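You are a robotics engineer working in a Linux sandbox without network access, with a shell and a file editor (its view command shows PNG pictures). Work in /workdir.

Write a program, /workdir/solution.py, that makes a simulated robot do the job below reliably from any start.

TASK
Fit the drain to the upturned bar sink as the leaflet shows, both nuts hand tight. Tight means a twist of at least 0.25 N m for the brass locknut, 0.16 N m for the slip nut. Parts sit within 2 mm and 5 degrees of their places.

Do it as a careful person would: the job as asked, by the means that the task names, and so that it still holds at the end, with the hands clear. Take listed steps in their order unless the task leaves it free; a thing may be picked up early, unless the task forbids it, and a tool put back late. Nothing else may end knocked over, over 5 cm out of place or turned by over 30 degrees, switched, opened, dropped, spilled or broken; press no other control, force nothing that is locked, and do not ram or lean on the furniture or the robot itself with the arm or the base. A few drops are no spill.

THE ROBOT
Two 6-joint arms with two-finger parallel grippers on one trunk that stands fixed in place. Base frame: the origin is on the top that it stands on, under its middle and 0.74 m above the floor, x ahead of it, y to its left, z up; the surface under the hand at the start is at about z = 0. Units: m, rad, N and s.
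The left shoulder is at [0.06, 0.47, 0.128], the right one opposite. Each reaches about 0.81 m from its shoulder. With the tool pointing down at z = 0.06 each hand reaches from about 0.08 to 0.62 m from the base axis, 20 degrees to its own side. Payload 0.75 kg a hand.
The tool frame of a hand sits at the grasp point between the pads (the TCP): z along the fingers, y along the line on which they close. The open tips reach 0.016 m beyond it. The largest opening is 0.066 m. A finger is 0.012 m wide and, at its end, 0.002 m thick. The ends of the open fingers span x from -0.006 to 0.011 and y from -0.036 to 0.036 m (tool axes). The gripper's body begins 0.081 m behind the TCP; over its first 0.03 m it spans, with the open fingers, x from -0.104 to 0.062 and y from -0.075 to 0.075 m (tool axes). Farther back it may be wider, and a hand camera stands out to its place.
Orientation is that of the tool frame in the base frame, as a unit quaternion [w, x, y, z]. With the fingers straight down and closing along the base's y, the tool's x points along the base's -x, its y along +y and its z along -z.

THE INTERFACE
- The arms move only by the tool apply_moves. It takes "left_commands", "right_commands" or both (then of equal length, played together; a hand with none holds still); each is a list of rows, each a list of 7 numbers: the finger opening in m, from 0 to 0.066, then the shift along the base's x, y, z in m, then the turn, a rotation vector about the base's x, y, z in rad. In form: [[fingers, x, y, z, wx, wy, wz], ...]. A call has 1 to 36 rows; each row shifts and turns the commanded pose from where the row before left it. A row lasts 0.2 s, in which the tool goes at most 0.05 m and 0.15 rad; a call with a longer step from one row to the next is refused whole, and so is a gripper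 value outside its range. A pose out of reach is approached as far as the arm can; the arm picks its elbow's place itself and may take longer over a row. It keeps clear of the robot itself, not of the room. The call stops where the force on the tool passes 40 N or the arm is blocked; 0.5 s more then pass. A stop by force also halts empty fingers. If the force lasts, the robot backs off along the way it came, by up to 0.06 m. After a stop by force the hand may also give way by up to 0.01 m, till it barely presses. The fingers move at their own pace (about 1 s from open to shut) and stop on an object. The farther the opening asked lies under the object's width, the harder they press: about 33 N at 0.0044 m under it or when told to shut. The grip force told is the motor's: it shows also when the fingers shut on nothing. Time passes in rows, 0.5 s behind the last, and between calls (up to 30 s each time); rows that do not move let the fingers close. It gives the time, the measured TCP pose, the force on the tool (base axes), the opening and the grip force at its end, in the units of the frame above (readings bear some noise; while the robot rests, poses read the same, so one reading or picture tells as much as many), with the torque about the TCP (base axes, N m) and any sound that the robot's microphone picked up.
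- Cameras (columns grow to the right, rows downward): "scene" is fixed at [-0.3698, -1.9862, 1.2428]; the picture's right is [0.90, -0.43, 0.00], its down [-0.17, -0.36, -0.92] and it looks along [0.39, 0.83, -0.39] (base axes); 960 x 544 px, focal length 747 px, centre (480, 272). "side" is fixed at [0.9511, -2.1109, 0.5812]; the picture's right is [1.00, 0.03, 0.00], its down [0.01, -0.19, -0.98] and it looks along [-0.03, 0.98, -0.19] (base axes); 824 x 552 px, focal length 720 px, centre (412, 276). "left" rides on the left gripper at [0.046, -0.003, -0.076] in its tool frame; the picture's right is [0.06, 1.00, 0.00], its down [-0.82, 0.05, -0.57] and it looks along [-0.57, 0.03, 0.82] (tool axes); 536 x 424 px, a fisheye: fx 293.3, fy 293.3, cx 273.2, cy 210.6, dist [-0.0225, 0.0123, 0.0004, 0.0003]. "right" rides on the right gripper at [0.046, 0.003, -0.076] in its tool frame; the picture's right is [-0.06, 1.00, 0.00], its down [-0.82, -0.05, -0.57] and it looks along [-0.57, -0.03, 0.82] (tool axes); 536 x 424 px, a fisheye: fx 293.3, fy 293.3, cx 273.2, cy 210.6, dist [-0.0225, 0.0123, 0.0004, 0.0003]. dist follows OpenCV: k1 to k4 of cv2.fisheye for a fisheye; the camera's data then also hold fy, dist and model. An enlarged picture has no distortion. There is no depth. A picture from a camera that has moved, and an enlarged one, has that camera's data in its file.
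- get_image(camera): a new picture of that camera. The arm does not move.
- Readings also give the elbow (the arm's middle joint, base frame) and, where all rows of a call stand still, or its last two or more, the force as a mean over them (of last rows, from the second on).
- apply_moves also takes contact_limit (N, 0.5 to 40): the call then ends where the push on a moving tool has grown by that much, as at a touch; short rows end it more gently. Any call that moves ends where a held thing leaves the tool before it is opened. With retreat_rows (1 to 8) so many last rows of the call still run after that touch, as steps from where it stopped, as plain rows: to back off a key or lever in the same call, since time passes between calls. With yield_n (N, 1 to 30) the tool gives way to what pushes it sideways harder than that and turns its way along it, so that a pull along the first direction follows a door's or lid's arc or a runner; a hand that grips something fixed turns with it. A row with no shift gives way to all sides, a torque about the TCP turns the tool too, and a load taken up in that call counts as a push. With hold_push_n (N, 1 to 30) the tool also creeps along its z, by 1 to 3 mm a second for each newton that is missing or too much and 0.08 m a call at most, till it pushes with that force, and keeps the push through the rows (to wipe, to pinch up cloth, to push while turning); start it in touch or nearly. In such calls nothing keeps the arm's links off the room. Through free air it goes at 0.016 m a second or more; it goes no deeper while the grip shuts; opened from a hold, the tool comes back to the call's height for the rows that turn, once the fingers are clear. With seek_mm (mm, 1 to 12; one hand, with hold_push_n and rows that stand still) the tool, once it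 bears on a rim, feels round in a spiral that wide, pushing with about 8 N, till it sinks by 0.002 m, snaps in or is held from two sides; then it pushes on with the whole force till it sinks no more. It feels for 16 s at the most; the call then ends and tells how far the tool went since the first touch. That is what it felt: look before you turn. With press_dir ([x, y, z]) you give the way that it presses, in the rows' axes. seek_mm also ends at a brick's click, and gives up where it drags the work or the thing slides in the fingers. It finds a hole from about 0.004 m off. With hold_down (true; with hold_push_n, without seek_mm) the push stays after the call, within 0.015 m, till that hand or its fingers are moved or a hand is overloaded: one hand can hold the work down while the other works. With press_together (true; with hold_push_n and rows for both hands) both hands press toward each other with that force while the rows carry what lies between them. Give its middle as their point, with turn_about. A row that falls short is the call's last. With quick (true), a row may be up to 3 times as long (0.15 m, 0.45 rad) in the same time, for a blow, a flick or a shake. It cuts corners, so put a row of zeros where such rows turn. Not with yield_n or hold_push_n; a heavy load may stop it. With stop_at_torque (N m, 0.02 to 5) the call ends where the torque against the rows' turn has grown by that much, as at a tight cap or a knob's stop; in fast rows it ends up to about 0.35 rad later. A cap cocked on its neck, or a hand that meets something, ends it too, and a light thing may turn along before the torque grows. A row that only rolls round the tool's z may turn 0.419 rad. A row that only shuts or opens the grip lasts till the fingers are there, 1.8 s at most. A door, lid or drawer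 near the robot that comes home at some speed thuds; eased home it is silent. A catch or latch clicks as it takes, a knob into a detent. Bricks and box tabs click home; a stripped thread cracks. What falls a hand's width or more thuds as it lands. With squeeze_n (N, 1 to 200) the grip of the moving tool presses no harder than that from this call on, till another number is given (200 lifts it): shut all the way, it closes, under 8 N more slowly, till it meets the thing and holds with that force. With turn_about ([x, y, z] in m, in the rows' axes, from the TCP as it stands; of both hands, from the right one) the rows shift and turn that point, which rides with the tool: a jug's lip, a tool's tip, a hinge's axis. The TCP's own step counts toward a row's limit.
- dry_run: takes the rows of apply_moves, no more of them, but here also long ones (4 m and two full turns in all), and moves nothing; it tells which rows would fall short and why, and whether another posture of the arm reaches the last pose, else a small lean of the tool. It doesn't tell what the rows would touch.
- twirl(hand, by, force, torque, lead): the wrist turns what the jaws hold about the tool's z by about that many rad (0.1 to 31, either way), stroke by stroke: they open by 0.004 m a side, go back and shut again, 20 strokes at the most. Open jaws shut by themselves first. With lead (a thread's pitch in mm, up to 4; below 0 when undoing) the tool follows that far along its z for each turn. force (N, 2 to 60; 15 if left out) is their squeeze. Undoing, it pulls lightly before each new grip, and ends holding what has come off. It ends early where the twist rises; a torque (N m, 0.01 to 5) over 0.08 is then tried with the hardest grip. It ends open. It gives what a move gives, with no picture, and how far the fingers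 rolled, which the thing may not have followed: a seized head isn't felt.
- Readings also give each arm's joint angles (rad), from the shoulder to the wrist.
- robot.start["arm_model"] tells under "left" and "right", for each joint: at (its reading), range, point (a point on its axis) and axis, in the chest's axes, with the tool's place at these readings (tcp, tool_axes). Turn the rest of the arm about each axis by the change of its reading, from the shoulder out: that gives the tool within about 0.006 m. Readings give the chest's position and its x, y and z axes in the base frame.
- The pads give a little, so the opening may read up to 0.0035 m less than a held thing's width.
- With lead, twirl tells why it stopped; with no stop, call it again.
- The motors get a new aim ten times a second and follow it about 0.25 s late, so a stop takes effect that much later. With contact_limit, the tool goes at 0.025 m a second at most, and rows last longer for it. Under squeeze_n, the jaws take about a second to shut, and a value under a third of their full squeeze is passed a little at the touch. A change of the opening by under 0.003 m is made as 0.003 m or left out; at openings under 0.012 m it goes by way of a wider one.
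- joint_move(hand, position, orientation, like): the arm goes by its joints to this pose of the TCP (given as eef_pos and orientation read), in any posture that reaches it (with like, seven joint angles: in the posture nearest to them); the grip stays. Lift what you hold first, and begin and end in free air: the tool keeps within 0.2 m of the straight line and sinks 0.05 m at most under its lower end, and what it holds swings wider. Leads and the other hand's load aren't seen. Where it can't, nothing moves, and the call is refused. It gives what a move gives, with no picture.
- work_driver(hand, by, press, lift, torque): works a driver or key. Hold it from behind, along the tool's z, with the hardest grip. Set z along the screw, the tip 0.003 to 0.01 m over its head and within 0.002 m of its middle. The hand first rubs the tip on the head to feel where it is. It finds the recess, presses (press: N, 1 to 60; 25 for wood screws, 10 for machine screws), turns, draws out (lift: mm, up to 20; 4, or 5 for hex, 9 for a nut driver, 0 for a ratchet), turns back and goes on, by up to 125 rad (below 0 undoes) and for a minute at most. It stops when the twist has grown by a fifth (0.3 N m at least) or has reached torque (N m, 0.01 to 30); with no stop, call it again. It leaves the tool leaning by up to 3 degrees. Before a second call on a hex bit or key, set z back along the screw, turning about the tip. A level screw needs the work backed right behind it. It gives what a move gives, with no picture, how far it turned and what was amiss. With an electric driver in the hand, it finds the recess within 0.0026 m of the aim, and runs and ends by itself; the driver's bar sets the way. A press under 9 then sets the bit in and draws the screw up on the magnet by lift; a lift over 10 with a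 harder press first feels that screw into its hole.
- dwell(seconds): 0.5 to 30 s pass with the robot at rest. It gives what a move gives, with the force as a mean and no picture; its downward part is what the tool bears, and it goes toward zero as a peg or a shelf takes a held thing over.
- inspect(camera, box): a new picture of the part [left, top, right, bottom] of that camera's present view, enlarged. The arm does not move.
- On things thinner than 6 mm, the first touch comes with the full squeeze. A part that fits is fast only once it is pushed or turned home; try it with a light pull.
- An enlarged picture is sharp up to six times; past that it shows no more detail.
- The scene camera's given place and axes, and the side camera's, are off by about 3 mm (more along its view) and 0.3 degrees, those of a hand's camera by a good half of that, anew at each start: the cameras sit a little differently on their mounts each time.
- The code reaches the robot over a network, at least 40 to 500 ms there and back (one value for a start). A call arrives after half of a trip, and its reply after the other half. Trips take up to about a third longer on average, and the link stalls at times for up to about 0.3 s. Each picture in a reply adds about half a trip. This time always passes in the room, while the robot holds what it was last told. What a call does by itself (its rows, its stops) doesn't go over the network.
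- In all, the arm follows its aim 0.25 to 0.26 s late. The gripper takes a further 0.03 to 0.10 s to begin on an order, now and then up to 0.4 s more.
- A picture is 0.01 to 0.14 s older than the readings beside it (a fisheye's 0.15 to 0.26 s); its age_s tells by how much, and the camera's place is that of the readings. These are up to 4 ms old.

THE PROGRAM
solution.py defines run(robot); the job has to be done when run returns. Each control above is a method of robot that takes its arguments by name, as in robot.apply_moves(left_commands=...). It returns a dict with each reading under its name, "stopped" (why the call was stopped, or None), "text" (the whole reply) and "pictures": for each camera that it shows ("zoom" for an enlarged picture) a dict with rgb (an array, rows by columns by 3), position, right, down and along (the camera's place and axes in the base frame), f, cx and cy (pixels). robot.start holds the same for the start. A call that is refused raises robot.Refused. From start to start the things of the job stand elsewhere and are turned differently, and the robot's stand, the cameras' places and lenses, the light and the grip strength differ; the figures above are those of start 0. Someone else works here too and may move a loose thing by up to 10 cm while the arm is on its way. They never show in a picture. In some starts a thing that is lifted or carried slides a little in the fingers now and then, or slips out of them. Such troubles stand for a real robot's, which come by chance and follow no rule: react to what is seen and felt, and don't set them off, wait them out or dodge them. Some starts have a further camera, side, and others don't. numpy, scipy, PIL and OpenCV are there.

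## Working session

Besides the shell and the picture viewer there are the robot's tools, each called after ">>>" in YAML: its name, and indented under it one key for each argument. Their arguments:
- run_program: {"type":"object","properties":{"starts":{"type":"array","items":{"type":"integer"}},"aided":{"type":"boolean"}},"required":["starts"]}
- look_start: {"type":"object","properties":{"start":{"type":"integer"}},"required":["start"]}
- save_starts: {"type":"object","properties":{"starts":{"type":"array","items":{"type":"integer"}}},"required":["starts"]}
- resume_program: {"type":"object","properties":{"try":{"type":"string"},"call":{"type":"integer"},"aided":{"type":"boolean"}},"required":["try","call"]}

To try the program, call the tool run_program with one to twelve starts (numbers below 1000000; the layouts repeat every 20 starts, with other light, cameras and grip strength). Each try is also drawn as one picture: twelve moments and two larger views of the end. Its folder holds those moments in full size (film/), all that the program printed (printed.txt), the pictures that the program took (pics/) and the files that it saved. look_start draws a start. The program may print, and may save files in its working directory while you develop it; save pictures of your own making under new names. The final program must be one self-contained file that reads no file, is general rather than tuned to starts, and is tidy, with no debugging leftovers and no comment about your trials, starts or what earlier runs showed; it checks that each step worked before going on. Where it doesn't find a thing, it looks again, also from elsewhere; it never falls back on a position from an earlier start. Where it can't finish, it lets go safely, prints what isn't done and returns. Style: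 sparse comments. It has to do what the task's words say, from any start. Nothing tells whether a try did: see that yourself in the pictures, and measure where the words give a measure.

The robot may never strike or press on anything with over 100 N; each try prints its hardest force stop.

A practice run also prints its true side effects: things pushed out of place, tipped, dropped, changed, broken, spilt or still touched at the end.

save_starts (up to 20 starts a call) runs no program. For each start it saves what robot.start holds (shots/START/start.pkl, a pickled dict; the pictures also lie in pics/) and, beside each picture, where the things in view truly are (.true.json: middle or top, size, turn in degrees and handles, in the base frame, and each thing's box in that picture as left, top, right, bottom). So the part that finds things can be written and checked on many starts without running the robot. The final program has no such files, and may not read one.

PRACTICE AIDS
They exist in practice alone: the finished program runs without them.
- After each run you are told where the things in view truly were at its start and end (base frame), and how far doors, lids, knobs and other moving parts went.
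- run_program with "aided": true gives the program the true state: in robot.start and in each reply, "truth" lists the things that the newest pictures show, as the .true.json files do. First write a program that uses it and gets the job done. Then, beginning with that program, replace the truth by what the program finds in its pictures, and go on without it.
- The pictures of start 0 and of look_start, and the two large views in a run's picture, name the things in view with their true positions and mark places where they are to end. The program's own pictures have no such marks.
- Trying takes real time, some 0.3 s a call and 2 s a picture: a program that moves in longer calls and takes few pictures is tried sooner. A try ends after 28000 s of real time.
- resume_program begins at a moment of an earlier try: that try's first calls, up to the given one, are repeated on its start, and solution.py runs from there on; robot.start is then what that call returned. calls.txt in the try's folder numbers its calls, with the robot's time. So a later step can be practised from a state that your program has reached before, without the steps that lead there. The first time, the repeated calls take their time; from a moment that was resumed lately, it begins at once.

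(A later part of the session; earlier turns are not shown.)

>>> run_program:
  starts: [9]
  aided: true

```text
start 9: the program crashed; ended at 0 s after 1 calls; force stops 0; side effects: none; picture: runs/002_start9/film.png
truly, at the start (base frame, m): drain gasket middle [0.183, -0.079, 0.023], turned -88.0 degrees; friction washer middle [0.185, -0.175, 0.022], turned -88.0 degrees; flanged tailpiece middle [0.357, -0.122, 0.058], turned -88.0 degrees; brass locknut middle [0.271, -0.05, 0.019], turned 171.0 degrees; slip nut middle [0.288, -0.196, 0.022], turned -174.0 degrees; drain parts board middle [0.267, -0.125, 0.01], turned -88.0 degrees; sink drain leaflet middle [0.531, -0.111, 0.133], turned -90.0 degrees; screen panel middle [0.76, 0.37, 0.149], turned -90.0 degrees; upturned bar sink middle [0.252, 0.14, 0.076], turned -90.0 degrees
truly, at the end (base frame, m): drain gasket middle [0.183, -0.079, 0.023], turned -88.0 degrees; friction washer middle [0.185, -0.175, 0.022], turned -88.0 degrees; flanged tailpiece middle [0.357, -0.122, 0.058], turned -88.0 degrees; brass locknut middle [0.271, -0.05, 0.019], turned 171.0 degrees; slip nut middle [0.288, -0.196, 0.022], turned -174.0 degrees; drain parts board middle [0.267, -0.125, 0.01], turned -88.0 degrees; sink drain leaflet middle [0.531, -0.111, 0.133], turned -90.0 degrees; screen panel middle [0.76, 0.37, 0.149], turned -90.0 degrees; upturned bar sink middle [0.252, 0.14, 0.076], turned -90.0 degrees
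2.37 times; it has an f, cx and cy of its own
[{'name': 'drain gasket', 'centre': [0.183, -0.079, 0.023], 'size': [0.06, 0.06, 0.005], 'yaw': -88.0, 'tilt': 0, 'foot_top_z': [0.02, 0.025]}, {'name': 'friction washer', 'centre': [0.185, -0.175, 0.022], 'size': [0.06, 0.06, 0.003], 'yaw': -88.0, 'tilt': 0, 'foot_top_z': [0.02, 0.023]}, {'name': 'flanged tailpiece', 'centre': [0.357, -0.122, 0.058], 'size': [0.038, 0.038, 0.108], 'yaw': -88.0, 'tilt': 0, 'foot_top_z': [0.004, 0.112]}, {'name': 'brass locknut', 'centre': [0.271, -0.05, 0.019], 'size': [0.06, 0.06, 0.013], 'yaw': 171.0, 'tilt': 0, 'foot_top_z': [0.012, 0.025]}, {'name': 'slip nut', 'centre': [0.288, -0.196, 0.022], 'size': [0.051, 0.051, 0.019], 'yaw': -174.0, 'tilt': 0, 'foot_top_z': [0.012, 0.031]}, {'name': 'drain parts board', 'centre': [0.267, -0.125, 0.01], 'size': [0.19, 0.26, 0.02], 'yaw': -88.0, 'tilt': 0, 'foot_top_z': [0.0, 0.02]}, {'name': 'sink drain leaflet', 'centre': [0.531, -0.111, 0.133], 'size': [0.42, 0.193, 0.265], 'yaw': -90.0, 'tilt': 0, 'foot_top_z': [0.0, 0.265]}, {'name': 'screen panel', 'centre': [0.76, 0.37, 0.149], 'size': [0.2, 0.14, 0.018], 'yaw': -90.0, 'tilt': 0, 'foot_top_z': [0.14, 0.158]}, {'name': 'upturned bar sink', 'centre': [0.252, 0.14, 0.076], 'size': [0.26, 0.26, 0.151], 'yaw': -90.0, 'tilt': 0, 'foot_top_z': [0.0, 0.151]}]
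['Refused', '__class__', '__delattr__', '__dict__', '__dir__', '__doc__', '__eq__', '__firstlineno__', '__format__', '__ge__', '__getattr__', '__getattribute__', '__getstate__', '__gt__', '__hash__', '__init__', '__init_subclass__', '__le__', '__lt__', '__module__', '__ne__', '__new__', '__reduce__', '__reduce_ex__', '__repr__', '__setattr__', '__sizeof__', '__static_attributes__', '__str__', '__subclasshook__', '__weakref__', '_answer', '_n', 'start']
Traceback (most recent call last):
  File "solution.py", line 13, in run
    l,tp,rr,b=t['sink drain leaflet']['box']
              ~~~~~~~~~~~~~~~~~~~~~~~^^^^^^^
KeyError: 'box'
```

```bash
cd /workdir; cat > solution.py <<'E'
import numpy as np
from PIL import Image
def run(robot):
    p=robot.start['pictures']['scene']
    H,W=p['rgb'].shape[:2]
    print(p['position'],p['f'],W,H)
    def pr(x):
        d=np.array(x)-p['position']
        return p['cx']+p['f']*d@p['right']/(d@p['along']),p['cy']+p['f']*d@p['down']/(d@p['along']), p['f']/(d@p['along'])
    t={t['name']:t for t in robot.start['truth']}
    def z(c,r):
        u,v,s=pr(c)
        b=[int(max(0,u-r*s)),int(max(0,v-r*s*.75)),int(min(W,u+r*s)),int(min(H,v+r*s*.75))]
        o=robot.inspect(camera='scene',box=b)
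        print(o['text'][-300:], o['pictures']['zoom']['rgb'].shape)
    c=np.array(t['sink drain leaflet']['centre'])
    z(c+[-.03,0,0],0.24)
    for dy in (0.1,-0.1):
        for dz,dx in ((0.05,-0.0),(-0.06,-0.06)):
            z(c+[dx,dy,dz],0.12)
    for n in ['flanged tailpiece','slip nut','brass locknut','drain gasket','friction washer']:
        z(t[n]['centre'],0.08)
    z(np.array(t['upturned bar sink']['centre'])+[0,0,0.055],0.07)
E
```

```text
(no output)
```

>>> run_program:
  starts: [9]
  aided: true

```text
start 9: the program ran to its end; ended at 5 s after 11 calls; force stops 0; side effects: none; picture: runs/003_start9/film.png
truly, at the start (base frame, m): drain gasket middle [0.183, -0.079, 0.023], turned -88.0 degrees; friction washer middle [0.185, -0.175, 0.022], turned -88.0 degrees; flanged tailpiece middle [0.357, -0.122, 0.058], turned -88.0 degrees; brass locknut middle [0.271, -0.05, 0.019], turned 171.0 degrees; slip nut middle [0.288, -0.196, 0.022], turned -174.0 degrees; drain parts board middle [0.267, -0.125, 0.01], turned -88.0 degrees; sink drain leaflet middle [0.531, -0.111, 0.133], turned -90.0 degrees; screen panel middle [0.76, 0.37, 0.149], turned -90.0 degrees; upturned bar sink middle [0.252, 0.14, 0.076], turned -90.0 degrees
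truly, at the end (base frame, m): drain gasket middle [0.183, -0.079, 0.023], turned -88.0 degrees; friction washer middle [0.185, -0.175, 0.022], turned -88.0 degrees; flanged tailpiece middle [0.357, -0.122, 0.058], turned -88.0 degrees; brass locknut middle [0.271, -0.05, 0.019], turned 171.0 degrees; slip nut middle [0.288, -0.196, 0.022], turned -174.0 degrees; drain parts board middle [0.267, -0.125, 0.01], turned -88.0 degrees; sink drain leaflet middle [0.531, -0.111, 0.133], turned -90.0 degrees; screen panel middle [0.76, 0.37, 0.149], turned -90.0 degrees; upturned bar sink middle [0.252, 0.14, 0.076], turned -90.0 degrees
[-0.086   0.0102  0.6609] 448.8 960 544
2.57 times; it has an f, cx and cy of its own (544, 960, 3)
5.04 times; it has an f, cx and cy of its own (544, 960, 3)
5.39 times; it has an f, cx and cy of its own (544, 960, 3)
4.95 times; it has an f, cx and cy of its own (544, 960, 3)
5.28 times; it has an f, cx and cy of its own (544, 960, 3)
7.45 times; it has an f, cx and cy of its own (544, 960, 3)
7.25 times; it has an f, cx and cy of its own (544, 960, 3)
7.25 times; it has an f, cx and cy of its own (544, 960, 3)
6.72 times; it has an f, cx and cy of its own (544, 960, 3)
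6.63 times; it has an f, cx and cy of its own (544, 960, 3)
7.25 times; it has an f, cx and cy of its own (544, 960, 3)
```

```bash
cd /workdir; ls runs/003_start9 runs/003_start9/*/; cat runs/003_start9/calls.txt; cat > mont.py <<'E'
import sys
from PIL import Image, ImageDraw
import os
def mont(out,files,cols=2,w=None):
    ims=[Image.open(f).convert('RGB') for f in files]
    if w is None: w=ims[0].width
    ims=[i.resize((w,int(i.height*w/i.width)),Image.LANCZOS) if i.width!=w else i for i in ims]
    h=max(i.height for i in ims)
    rows=(len(ims)+cols-1)//cols
    M=Image.new('RGB',(cols*w,rows*h))
    d=ImageDraw.Draw(M)
    for k,i in enumerate(ims):
        M.paste(i,((k%cols)*w,(k//cols)*h))
        d.text(((k%cols)*w+3,(k//cols)*h+3),os.path.basename(files[k]),fill=(255,0,255))
    M.save(out)
if __name__=='__main__':
    cols=int(sys.argv[1]); w=int(sys.argv[2]) or None
    mont('/workdir/pics/m.png',sys.argv[3:],cols,w)
E
python3 mont.py 2 0 $(ls runs/003_start9/pics/*zoom*.png | sed -n 2,5p); cp pics/m.png pics/m1.png;  python3 mont.py 3 640 $(ls runs/003_start9/pics/*zoom*.png | sed -n 6,11p)
```

```text
runs/003_start9:
calls.txt
film
film.png
pics
printed.txt
solution.py

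runs/003_start9/film/:
00_0s.png
01_0s.png
02_0s.png
03_0s.png
04_0s.png
05_0s.png
06_5s.png
07_5s.png
08_5s.png
09_5s.png
10_5s.png
11_5s.png

runs/003_start9/pics/:
000_left.json
000_left.png
000_right.json
000_right.png
000_scene.json
000_scene.png
000_side.json
000_side.png
001_zoom.json
001_zoom.png
002_zoom.json
002_zoom.png
003_zoom.json
003_zoom.png
004_zoom.json
004_zoom.png
005_zoom.json
005_zoom.png
006_zoom.json
006_zoom.png
007_zoom.json
007_zoom.png
008_zoom.json
008_zoom.png
009_zoom.json
009_zoom.png
010_zoom.json
010_zoom.png
011_zoom.json
011_zoom.png
1 0.2 s inspect
2 0.6 s inspect
3 1.1 s inspect
4 1.5 s inspect
5 1.9 s inspect
6 2.3 s inspect
7 2.7 s inspect
8 3.2 s inspect
9 3.6 s inspect
10 4.0 s inspect
11 4.4 s inspect
```

View /workdir/pics/m1.png

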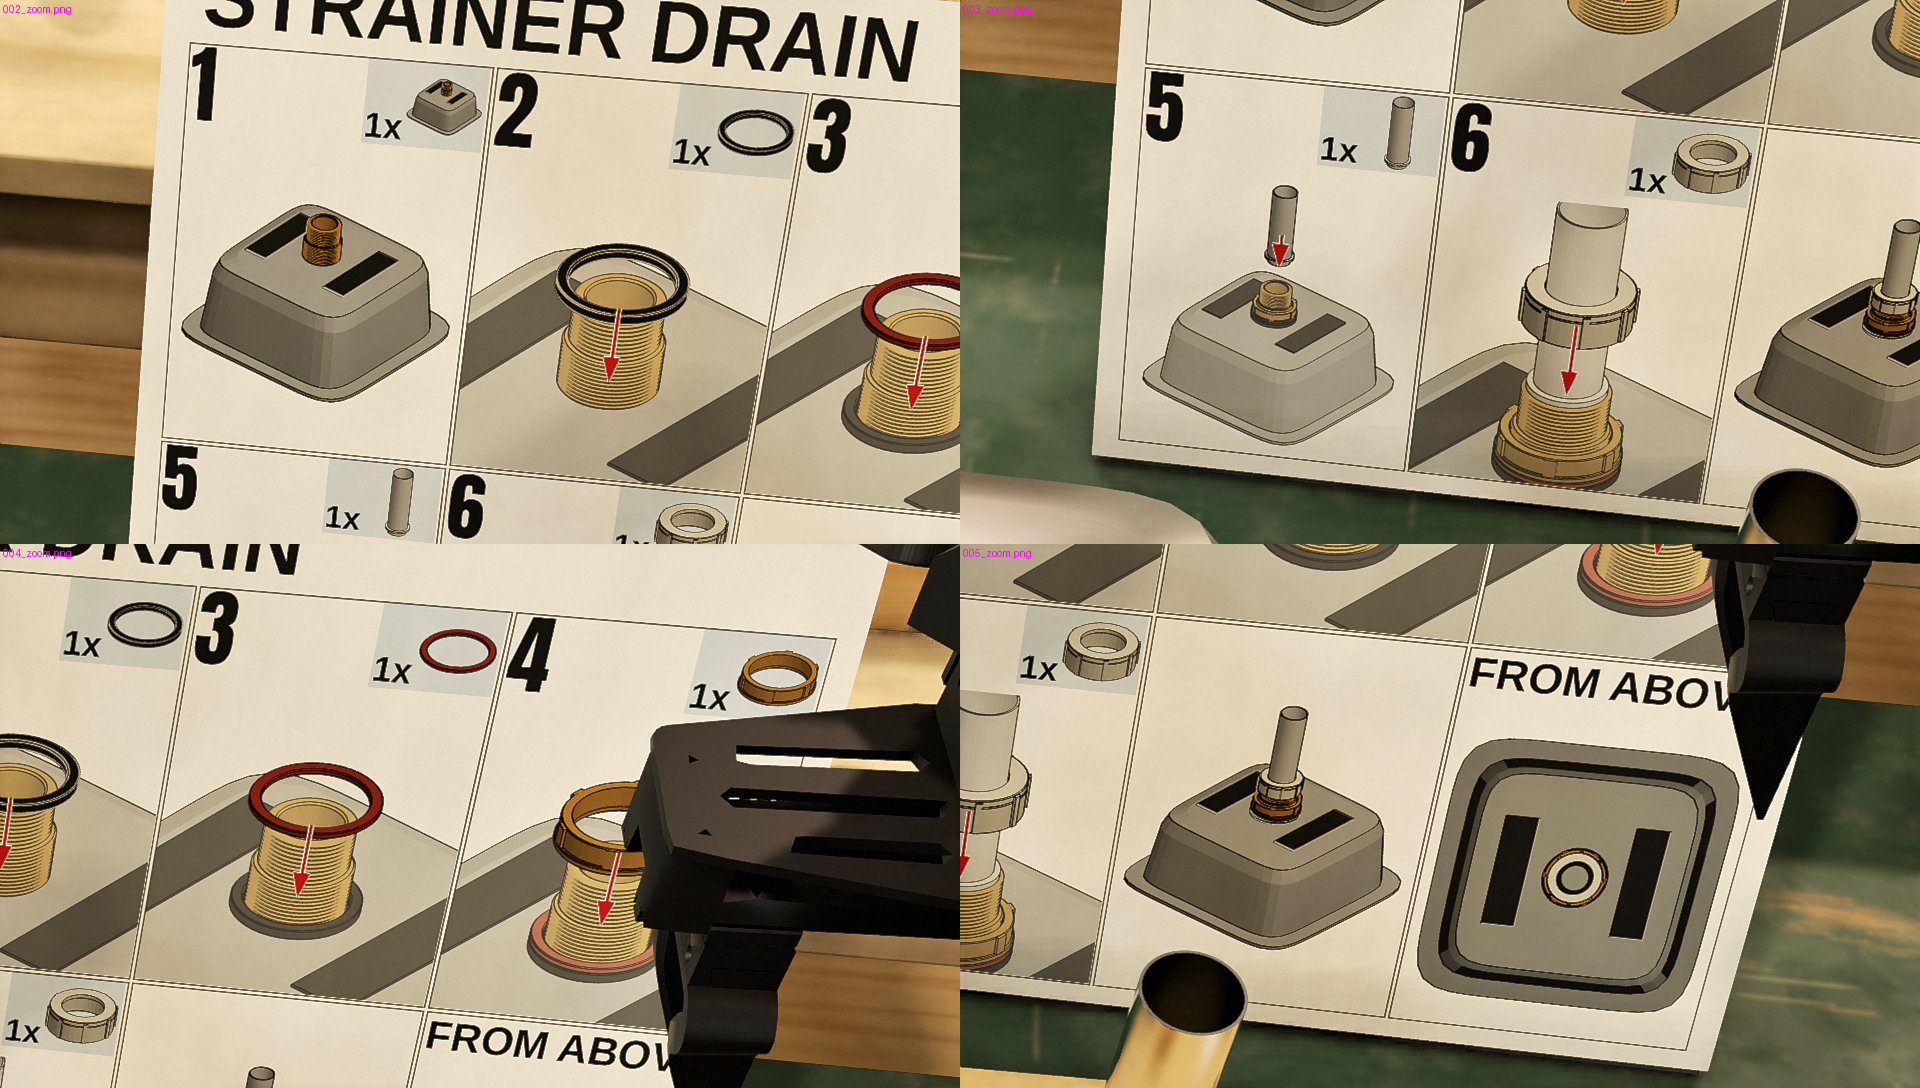

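View /workdir/pics/m.png

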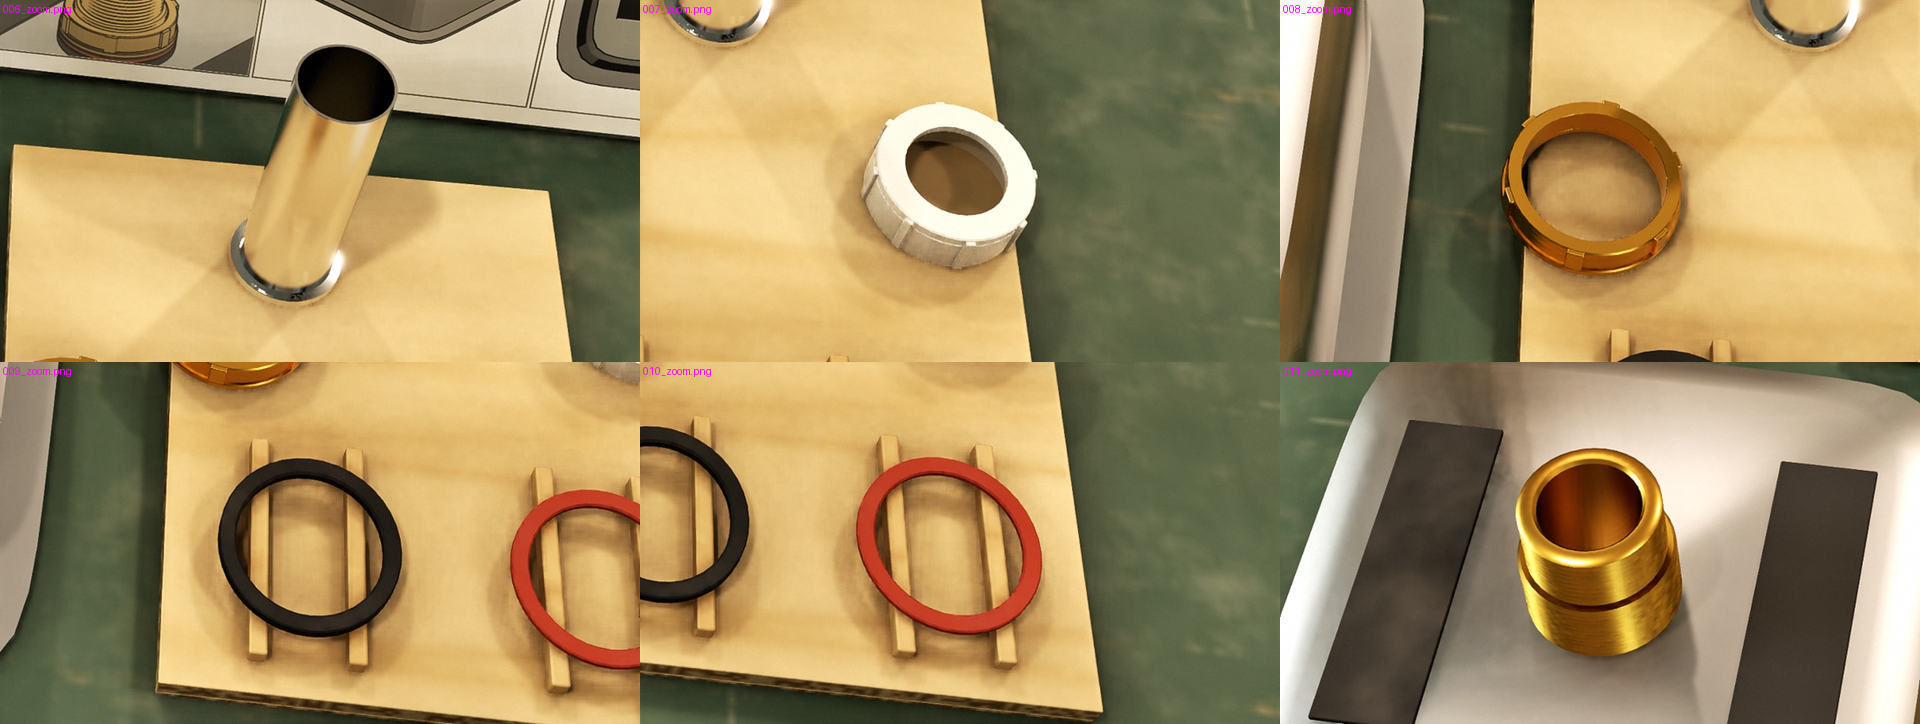

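```bash
cd /workdir
cat > solution.py <<'E'
import numpy as np, pickle, time
from scipy.spatial.transform import Rotation as Rot
np.set_printoptions(precision=4,suppress=True,linewidth=200)
LOG=[]
def pose(r,h):
    q=r[h+'_orientation']
    return np.array(r[h+'_eef_pos']),Rot.from_quat([q[1],q[2],q[3],q[0]]).as_matrix()
def down(yaw,tilt=0):
    return Rot.from_euler('z',yaw).as_matrix()@Rot.from_euler('y',-tilt).as_matrix()@np.diag([-1.,1,-1])
def run(robot):
    t={t['name']:t for t in robot.start['truth']}
    cmd={h:pose(robot.start,h) for h in('left','right')}
    def go(h,p,R,g=0.066,v=0.03,still=1,**k):
        p0,R0=cmd[h]
        d=np.array(p)-p0; w=Rot.from_matrix(R@R0.T).as_rotvec()
        n=int(max(1,np.ceil(np.linalg.norm(d)/v),np.ceil(np.linalg.norm(w)/0.12)))
        rows=[[g,*(d/n),*(w/n)]]*n+[[g,0,0,0,0,0,0]]*still
        r=robot.apply_moves(**{h+'_commands':[[float(x) for x in a] for a in rows]},**k)
        cmd[h]=(np.array(p,float),R)
        pm,Rm=pose(r,h)
        print(h,'t',r['time_s'],'cmd',np.array(p),'err mm',(pm-p)*1000,'rot deg',np.degrees(Rot.from_matrix(Rm@R.T).as_rotvec()),'F',r[h+'_force'],r['stopped'],list(r.get('pictures',{})))
        return r
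    def pic(h):
        r=robot.get_image(camera=h); LOG.append(r); return r
    s=np.array(t['upturned bar sink']['centre']); s[2]=0.151
    yl=np.arctan2(s[1]-0.47,s[0]-0.06)
    r=go('left',s+[0,0,0.10],down(yl)); print(r['text'])
    pic('left')
    r=go('left',s+[0,0,0.045],down(yl)); pic('left')
    r=robot.inspect(camera='left',box=[193,70,353,230]); LOG.append(r); print(r['text'][-400:])
    p=s+[0,0,0.045]
    for ax in range(3):
        for d in [1,1,1,1,1,1,-1,-1,-1,-1,-1,-1]:
            p=p.copy();p[ax]+=d*0.002
            go('left',p,down(yl),still=0)
    g=np.array(t['drain gasket']['centre'])
    yr=np.arctan2(g[1]+0.47,g[0]-0.06)
    go('right',g+[0,0,0.2],down(yr)); pic('right')
    go('right',g+[0,0,0.1],down(yr)); pic('right')
    go('right',g+[0,0,0.06],down(yr,0.6)); pic('right')
    robot.get_image(camera='scene')
    pickle.dump(LOG,open('log.pkl','wb'))
E
```

```text
(no output)
```

>>> run_program:
  starts: [9]
  aided: true

```text
start 9: the program ran to its end; ended at 50 s after 48 calls; force stops 0; side effects: none; picture: runs/004_start9/film.png
truly, at the start (base frame, m): drain gasket middle [0.183, -0.079, 0.023], turned -88.0 degrees; friction washer middle [0.185, -0.175, 0.022], turned -88.0 degrees; flanged tailpiece middle [0.357, -0.122, 0.058], turned -88.0 degrees; brass locknut middle [0.271, -0.05, 0.019], turned 171.0 degrees; slip nut middle [0.288, -0.196, 0.022], turned -174.0 degrees; drain parts board middle [0.267, -0.125, 0.01], turned -88.0 degrees; sink drain leaflet middle [0.531, -0.111, 0.133], turned -90.0 degrees; screen panel middle [0.76, 0.37, 0.149], turned -90.0 degrees; upturned bar sink middle [0.252, 0.14, 0.076], turned -90.0 degrees
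truly, at the end (base frame, m): drain gasket middle [0.183, -0.079, 0.023], turned -88.0 degrees; friction washer middle [0.185, -0.175, 0.022], turned -88.0 degrees; flanged tailpiece middle [0.357, -0.122, 0.058], turned -88.0 degrees; brass locknut middle [0.271, -0.05, 0.019], turned 171.0 degrees; slip nut middle [0.288, -0.196, 0.022], turned -174.0 degrees; drain parts board middle [0.267, -0.125, 0.01], turned -88.0 degrees; upturned bar sink middle [0.252, 0.14, 0.076], turned -90.0 degrees; sink drain leaflet middle [0.531, -0.111, 0.133], turned -90.0 degrees
] rot deg [0.9116 0.6656 0.0627] F [3.8, -6.9, 1.3] None []
left t 25.8 cmd [0.252 0.148 0.196] err mm [-0.9  0.8 -6.8] rot deg [0.9538 0.5091 0.0627] F [2.0, -1.8, -0.5] None []
left t 26.8 cmd [0.252 0.146 0.196] err mm [-1.3  2.4 -6.5] rot deg [0.8545 0.5662 0.0627] F [-0.7, 3.4, -4.1] None []
left t 27.8 cmd [0.252 0.144 0.196] err mm [-1.3  1.7 -3.7] rot deg [ 0.427   0.283  -0.0366] F [-2.2, 5.0, -4.0] None []
left t 28.7 cmd [0.252 0.142 0.196] err mm [-0.8  1.5 -0.6] rot deg [-0.1564 -0.0422 -0.0366] F [-4.0, 6.5, -3.8] None []
left t 29.7 cmd [0.252 0.14  0.196] err mm [-0.6  1.5  1.3] rot deg [-0.3699 -0.1837 -0.0366] F [-4.6, 7.7, -3.5] None []
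left t 30.7 cmd [0.252 0.14  0.198] err mm [-0.8  1.6 -0.7] rot deg [-0.1565 -0.0422 -0.0938] F [-3.0, 6.9, -3.8] None []
left t 31.6 cmd [0.252 0.14  0.2  ] err mm [-0.7  0.9  0.1] rot deg [-0.2137 -0.1416 -0.0938] F [-3.9, 7.8, -4.9] None []
left t 32.6 cmd [0.252 0.14  0.202] err mm [-0.8  0.8  0. ] rot deg [-0.2137 -0.1416 -0.0938] F [-3.9, 7.3, -4.7] None []
left t 33.6 cmd [0.252 0.14  0.204] err mm [-0.6  0.8 -0.9] rot deg [-0.2137 -0.1416 -0.0938] F [-3.6, 7.1, -4.2] None []
left t 34.6 cmd [0.252 0.14  0.206] err mm [-0.8  1.4 -1.6] rot deg [-0.1565 -0.0422 -0.0938] F [-3.3, 6.5, -4.7] None []
left t 35.5 cmd [0.252 0.14  0.208] err mm [-0.9  1.  -1.1] rot deg [-0.1565 -0.0422 -0.0938] F [-2.5, 5.0, -5.5] None []
left t 36.5 cmd [0.252 0.14  0.206] err mm [-0.9  0.8  1.1] rot deg [-0.1565 -0.0422 -0.0938] F [-0.5, 3.3, -0.4] None []
left t 37.5 cmd [0.252 0.14  0.204] err mm [-0.5  0.3  2.8] rot deg [-0.2137 -0.1416 -0.0938] F [0.6, -1.8, 3.6] None []
left t 38.5 cmd [0.252 0.14  0.202] err mm [-0.2 -0.2  4.6] rot deg [-0.3703 -0.1838 -0.0938] F [0.4, -2.0, 3.8] None []
left t 39.4 cmd [0.252 0.14  0.2  ] err mm [-0.3 -0.3  4.6] rot deg [-0.4274 -0.2832 -0.0938] F [1.9, -1.2, 4.3] None []
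left t 40.4 cmd [0.252 0.14  0.198] err mm [-0.3 -0.1  4.5] rot deg [-0.4274 -0.2832 -0.0938] F [0.9, -2.0, 4.4] None []
left t 41.4 cmd [0.252 0.14  0.196] err mm [-0.4  0.4  4.3] rot deg [-0.3703 -0.1838 -0.0938] F [0.8, -1.7, 3.2] None []
right t 44.5 cmd [ 0.183 -0.079  0.223] err mm [ 1.4 -3.1  1.3] rot deg [ 0.0738  0.4808 -0.6093] F [-3.0, -9.5, -3.8] None []
right t 46.7 cmd [ 0.183 -0.079  0.123] err mm [ 0.5 -2.2  5.4] rot deg [ 0.7824  0.2898 -0.3564] F [-0.2, 0.7, 3.8] None []
right t 49.1 cmd [ 0.183 -0.079  0.083] err mm [-1.5 -3.2 -8.3] rot deg [-1.275   0.9383  0.5023] F [2.5, 8.7, -2.8] None []
```

```bash
cd /workdir; head -70 runs/004_start9/printed.txt | cut -c1-220; ls runs/004_start9 runs/004_start9/pics; python3 mont.py 3 640 $(ls runs/004_start9/pics/*.png | tail -n +5)
```

```text
left t 3.5 cmd [0.252 0.14  0.251] err mm [ 1.5  1.  -1.1] rot deg [-0.1565 -0.0422  0.3186] F [-4.7, 7.5, -5.5] None []
time_s: 3.5
left_eef_pos: [0.2535, 0.141, 0.2499]
left_orientation: [0.001, 0.496, 0.868, -0.001]
left_force: [-4.7, 7.5, -5.5]
left_wrist_torque: [-0.19, -0.21, 0.0]
left_gripper_width: 0.066
left_finger_force: 0.0
left_joint angles: [1.04, 0.077, 0.0, 1.405, 0.0, 1.658, 0.0]
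left_elbow: [0.102, 0.3991, 0.423]
right_eef_pos: [0.327, -0.2606, 0.2578]
right_orientation: [-0.005, 0.0, 1.0, -0.002]
right_force: [0.6, 0.7, -0.2]
right_wrist_torque: [0.01, 0.06, 0.01]
right_gripper_width: 0.066
right_finger_force: 0.0
right_joint angles: [0.663, -0.056, 0.0, 1.538, 0.003, 1.67, 0.663]
right_elbow: [0.0929, -0.4438, 0.4311]
left joints allow a turn about the tool's z of: [2.967, -2.967]
chest position: [0.0001, -0.0, 0.1281]
chest axes: [[1.0, 0.0, 0.0], [0.0, 1.0, 0.0], [0.0, 0.0, 1.0]]
head pan, tilt: [0.136, 0.915]
left t 5.3 cmd [0.252 0.14  0.196] err mm [ 1.9 -0.3  5. ] rot deg [-0.4273 -0.2831  0.0627] F [0.7, -1.6, 4.6] None []
2.98 times; it has an f, cx and cy of its own
left t 7.1 cmd [0.254 0.14  0.196] err mm [-0.2 -0.4  4.4] rot deg [-0.3699 -0.1837 -0.0366] F [-1.1, 2.7, 1.2] None []
left t 8.1 cmd [0.256 0.14  0.196] err mm [-0.5  0.6  3.3] rot deg [-0.2135 -0.1415 -0.0366] F [-2.7, 3.0, 0.4] None []
left t 9.1 cmd [0.258 0.14  0.196] err mm [-1.9  0.4  2.6] rot deg [-0.1564 -0.0422 -0.0366] F [-2.5, 3.1, -0.4] None []
left t 10.2 cmd [0.26  0.14  0.196] err mm [-2.1  1.2  1.6] rot deg [ 0.      0.     -0.0366] F [-4.1, 5.2, -2.9] None []
left t 11.2 cmd [0.262 0.14  0.196] err mm [-1.2  0.9  1.3] rot deg [-0.1564 -0.0422 -0.0366] F [-5.1, 6.9, -4.1] None []
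left t 12.2 cmd [0.264 0.14  0.196] err mm [-1.7  0.8  0.4] rot deg [-0.0422  0.1564 -0.0366] F [-5.2, 7.4, -3.0] None []
left t 13.2 cmd [0.262 0.14  0.196] err mm [0.4 0.7 0.5] rot deg [-0.0422  0.1564 -0.0366] F [-3.2, 3.8, -1.2] None []
left t 14.1 cmd [0.26  0.14  0.196] err mm [1.9 0.4 0.5] rot deg [-0.0422  0.1564 -0.0366] F [1.7, -1.1, 3.3] None []
left t 15.1 cmd [0.258 0.14  0.196] err mm [ 2.5 -0.5  0.5] rot deg [-0.0422  0.1564 -0.0366] F [3.4, -2.3, 3.5] None []
left t 16.1 cmd [0.256 0.14  0.196] err mm [ 0.9 -1.  -1.9] rot deg [0.2708 0.2409 0.0627] F [3.6, -5.2, 3.8] None []
left t 17.1 cmd [0.254 0.14  0.196] err mm [ 1.6 -0.4 -4.4] rot deg [ 0.4841  0.3823 -0.0366] F [5.0, -5.3, 3.3] None []
left t 18.0 cmd [0.252 0.14  0.196] err mm [ 1.6 -1.1 -4.7] rot deg [ 0.4841  0.3823 -0.0366] F [3.6, -5.3, 2.1] None []
left t 19.0 cmd [0.252 0.142 0.196] err mm [ 0.9 -2.  -6.1] rot deg [ 0.6983  0.5242 -0.0938] F [3.9, -8.1, 3.2] None []
left t 20.0 cmd [0.252 0.144 0.196] err mm [ 0.  -1.8 -7.6] rot deg [ 0.9691  0.7652 -0.0938] F [4.7, -9.8, 3.0] None []
left t 20.9 cmd [0.252 0.146 0.196] err mm [-0.1 -2.3 -7.6] rot deg [0.9116 0.6656 0.0627] F [4.8, -8.2, 2.1] None []
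left t 21.9 cmd [0.252 0.148 0.196] err mm [-0.3 -2.3 -7.4] rot deg [0.9116 0.6656 0.0627] F [5.7, -8.7, 3.3] None []
left t 22.9 cmd [0.252 0.15  0.196] err mm [ 0.6 -2.2 -7. ] rot deg [0.9116 0.6656 0.0627] F [5.4, -8.8, 2.5] None []
left t 23.9 cmd [0.252 0.152 0.196] err mm [-0.1 -2.4 -7. ] rot deg [0.9116 0.6656 0.0627] F [4.3, -9.0, 3.6] None []
left t 24.8 cmd [0.252 0.15  0.196] err mm [ 0.1 -0.5 -7. ] rot deg [0.9116 0.6656 0.0627] F [3.8, -6.9, 1.3] None []
left t 25.8 cmd [0.252 0.148 0.196] err mm [-0.9  0.8 -6.8] rot deg [0.9538 0.5091 0.0627] F [2.0, -1.8, -0.5] None []
left t 26.8 cmd [0.252 0.146 0.196] err mm [-1.3  2.4 -6.5] rot deg [0.8545 0.5662 0.0627] F [-0.7, 3.4, -4.1] None []
left t 27.8 cmd [0.252 0.144 0.196] err mm [-1.3  1.7 -3.7] rot deg [ 0.427   0.283  -0.0366] F [-2.2, 5.0, -4.0] None []
left t 28.7 cmd [0.252 0.142 0.196] err mm [-0.8  1.5 -0.6] rot deg [-0.1564 -0.0422 -0.0366] F [-4.0, 6.5, -3.8] None []
left t 29.7 cmd [0.252 0.14  0.196] err mm [-0.6  1.5  1.3] rot deg [-0.3699 -0.1837 -0.0366] F [-4.6, 7.7, -3.5] None []
left t 30.7 cmd [0.252 0.14  0.198] err mm [-0.8  1.6 -0.7] rot deg [-0.1565 -0.0422 -0.0938] F [-3.0, 6.9, -3.8] None []
left t 31.6 cmd [0.252 0.14  0.2  ] err mm [-0.7  0.9  0.1] rot deg [-0.2137 -0.1416 -0.0938] F [-3.9, 7.8, -4.9] None []
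left t 32.6 cmd [0.252 0.14  0.202] err mm [-0.8  0.8  0. ] rot deg [-0.2137 -0.1416 -0.0938] F [-3.9, 7.3, -4.7] None []
left t 33.6 cmd [0.252 0.14  0.204] err mm [-0.6  0.8 -0.9] rot deg [-0.2137 -0.1416 -0.0938] F [-3.6, 7.1, -4.2] None []
left t 34.6 cmd [0.252 0.14  0.206] err mm [-0.8  1.4 -1.6] rot deg [-0.1565 -0.0422 -0.0938] F [-3.3, 6.5, -4.7] None []
left t 35.5 cmd [0.252 0.14  0.208] err mm [-0.9  1.  -1.1] rot deg [-0.1565 -0.0422 -0.0938] F [-2.5, 5.0, -5.5] None []
left t 36.5 cmd [0.252 0.14  0.206] err mm [-0.9  0.8  1.1] rot deg [-0.1565 -0.0422 -0.0938] F [-0.5, 3.3, -0.4] None []
left t 37.5 cmd [0.252 0.14  0.204] err mm [-0.5  0.3  2.8] rot deg [-0.2137 -0.1416 -0.0938] F [0.6, -1.8, 3.6] None []
left t 38.5 cmd [0.252 0.14  0.202] err mm [-0.2 -0.2  4.6] rot deg [-0.3703 -0.1838 -0.0938] F [0.4, -2.0, 3.8] None []
left t 39.4 cmd [0.252 0.14  0.2  ] err mm [-0.3 -0.3  4.6] rot deg [-0.4274 -0.2832 -0.0938] F [1.9, -1.2, 4.3] None []
left t 40.4 cmd [0.252 0.14  0.198] err mm [-0.3 -0.1  4.5] rot deg [-0.4274 -0.2832 -0.0938] F [0.9, -2.0, 4.4] None []
left t 41.4 cmd [0.252 0.14  0.196] err mm [-0.4  0.4  4.3] rot deg [-0.3703 -0.1838 -0.0938] F [0.8, -1.7, 3.2] None []
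right t 44.5 cmd [ 0.183 -0.079  0.223] err mm [ 1.4 -3.1  1.3] rot deg [ 0.0738  0.4808 -0.6093] F [-3.0, -9.5, -3.8] None []
right t 46.7 cmd [ 0.183 -0.079  0.123] err mm [ 0.5 -2.2  5.4] rot deg [ 0.7824  0.2898 -0.3564] F [-0.2, 0.7, 3.8] None []
right t 49.1 cmd [ 0.183 -0.079  0.083] err mm [-1.5 -3.2 -8.3] rot deg [-1.275   0.9383  0.5023] F [2.5, 8.7, -2.8] None []
runs/004_start9:
calls.txt
film
film.png
log.pkl
pics
printed.txt
solution.py

runs/004_start9/pics:
000_left.json
000_left.png
000_right.json
000_right.png
000_scene.json
000_scene.png
000_side.json
000_side.png
002_left.json
002_left.png
005_left.json
005_left.png
006_zoom.json
006_zoom.png
050_right.json
050_right.png
053_right.json
053_right.png
055_right.json
055_right.png
056_scene.json
056_scene.png
```

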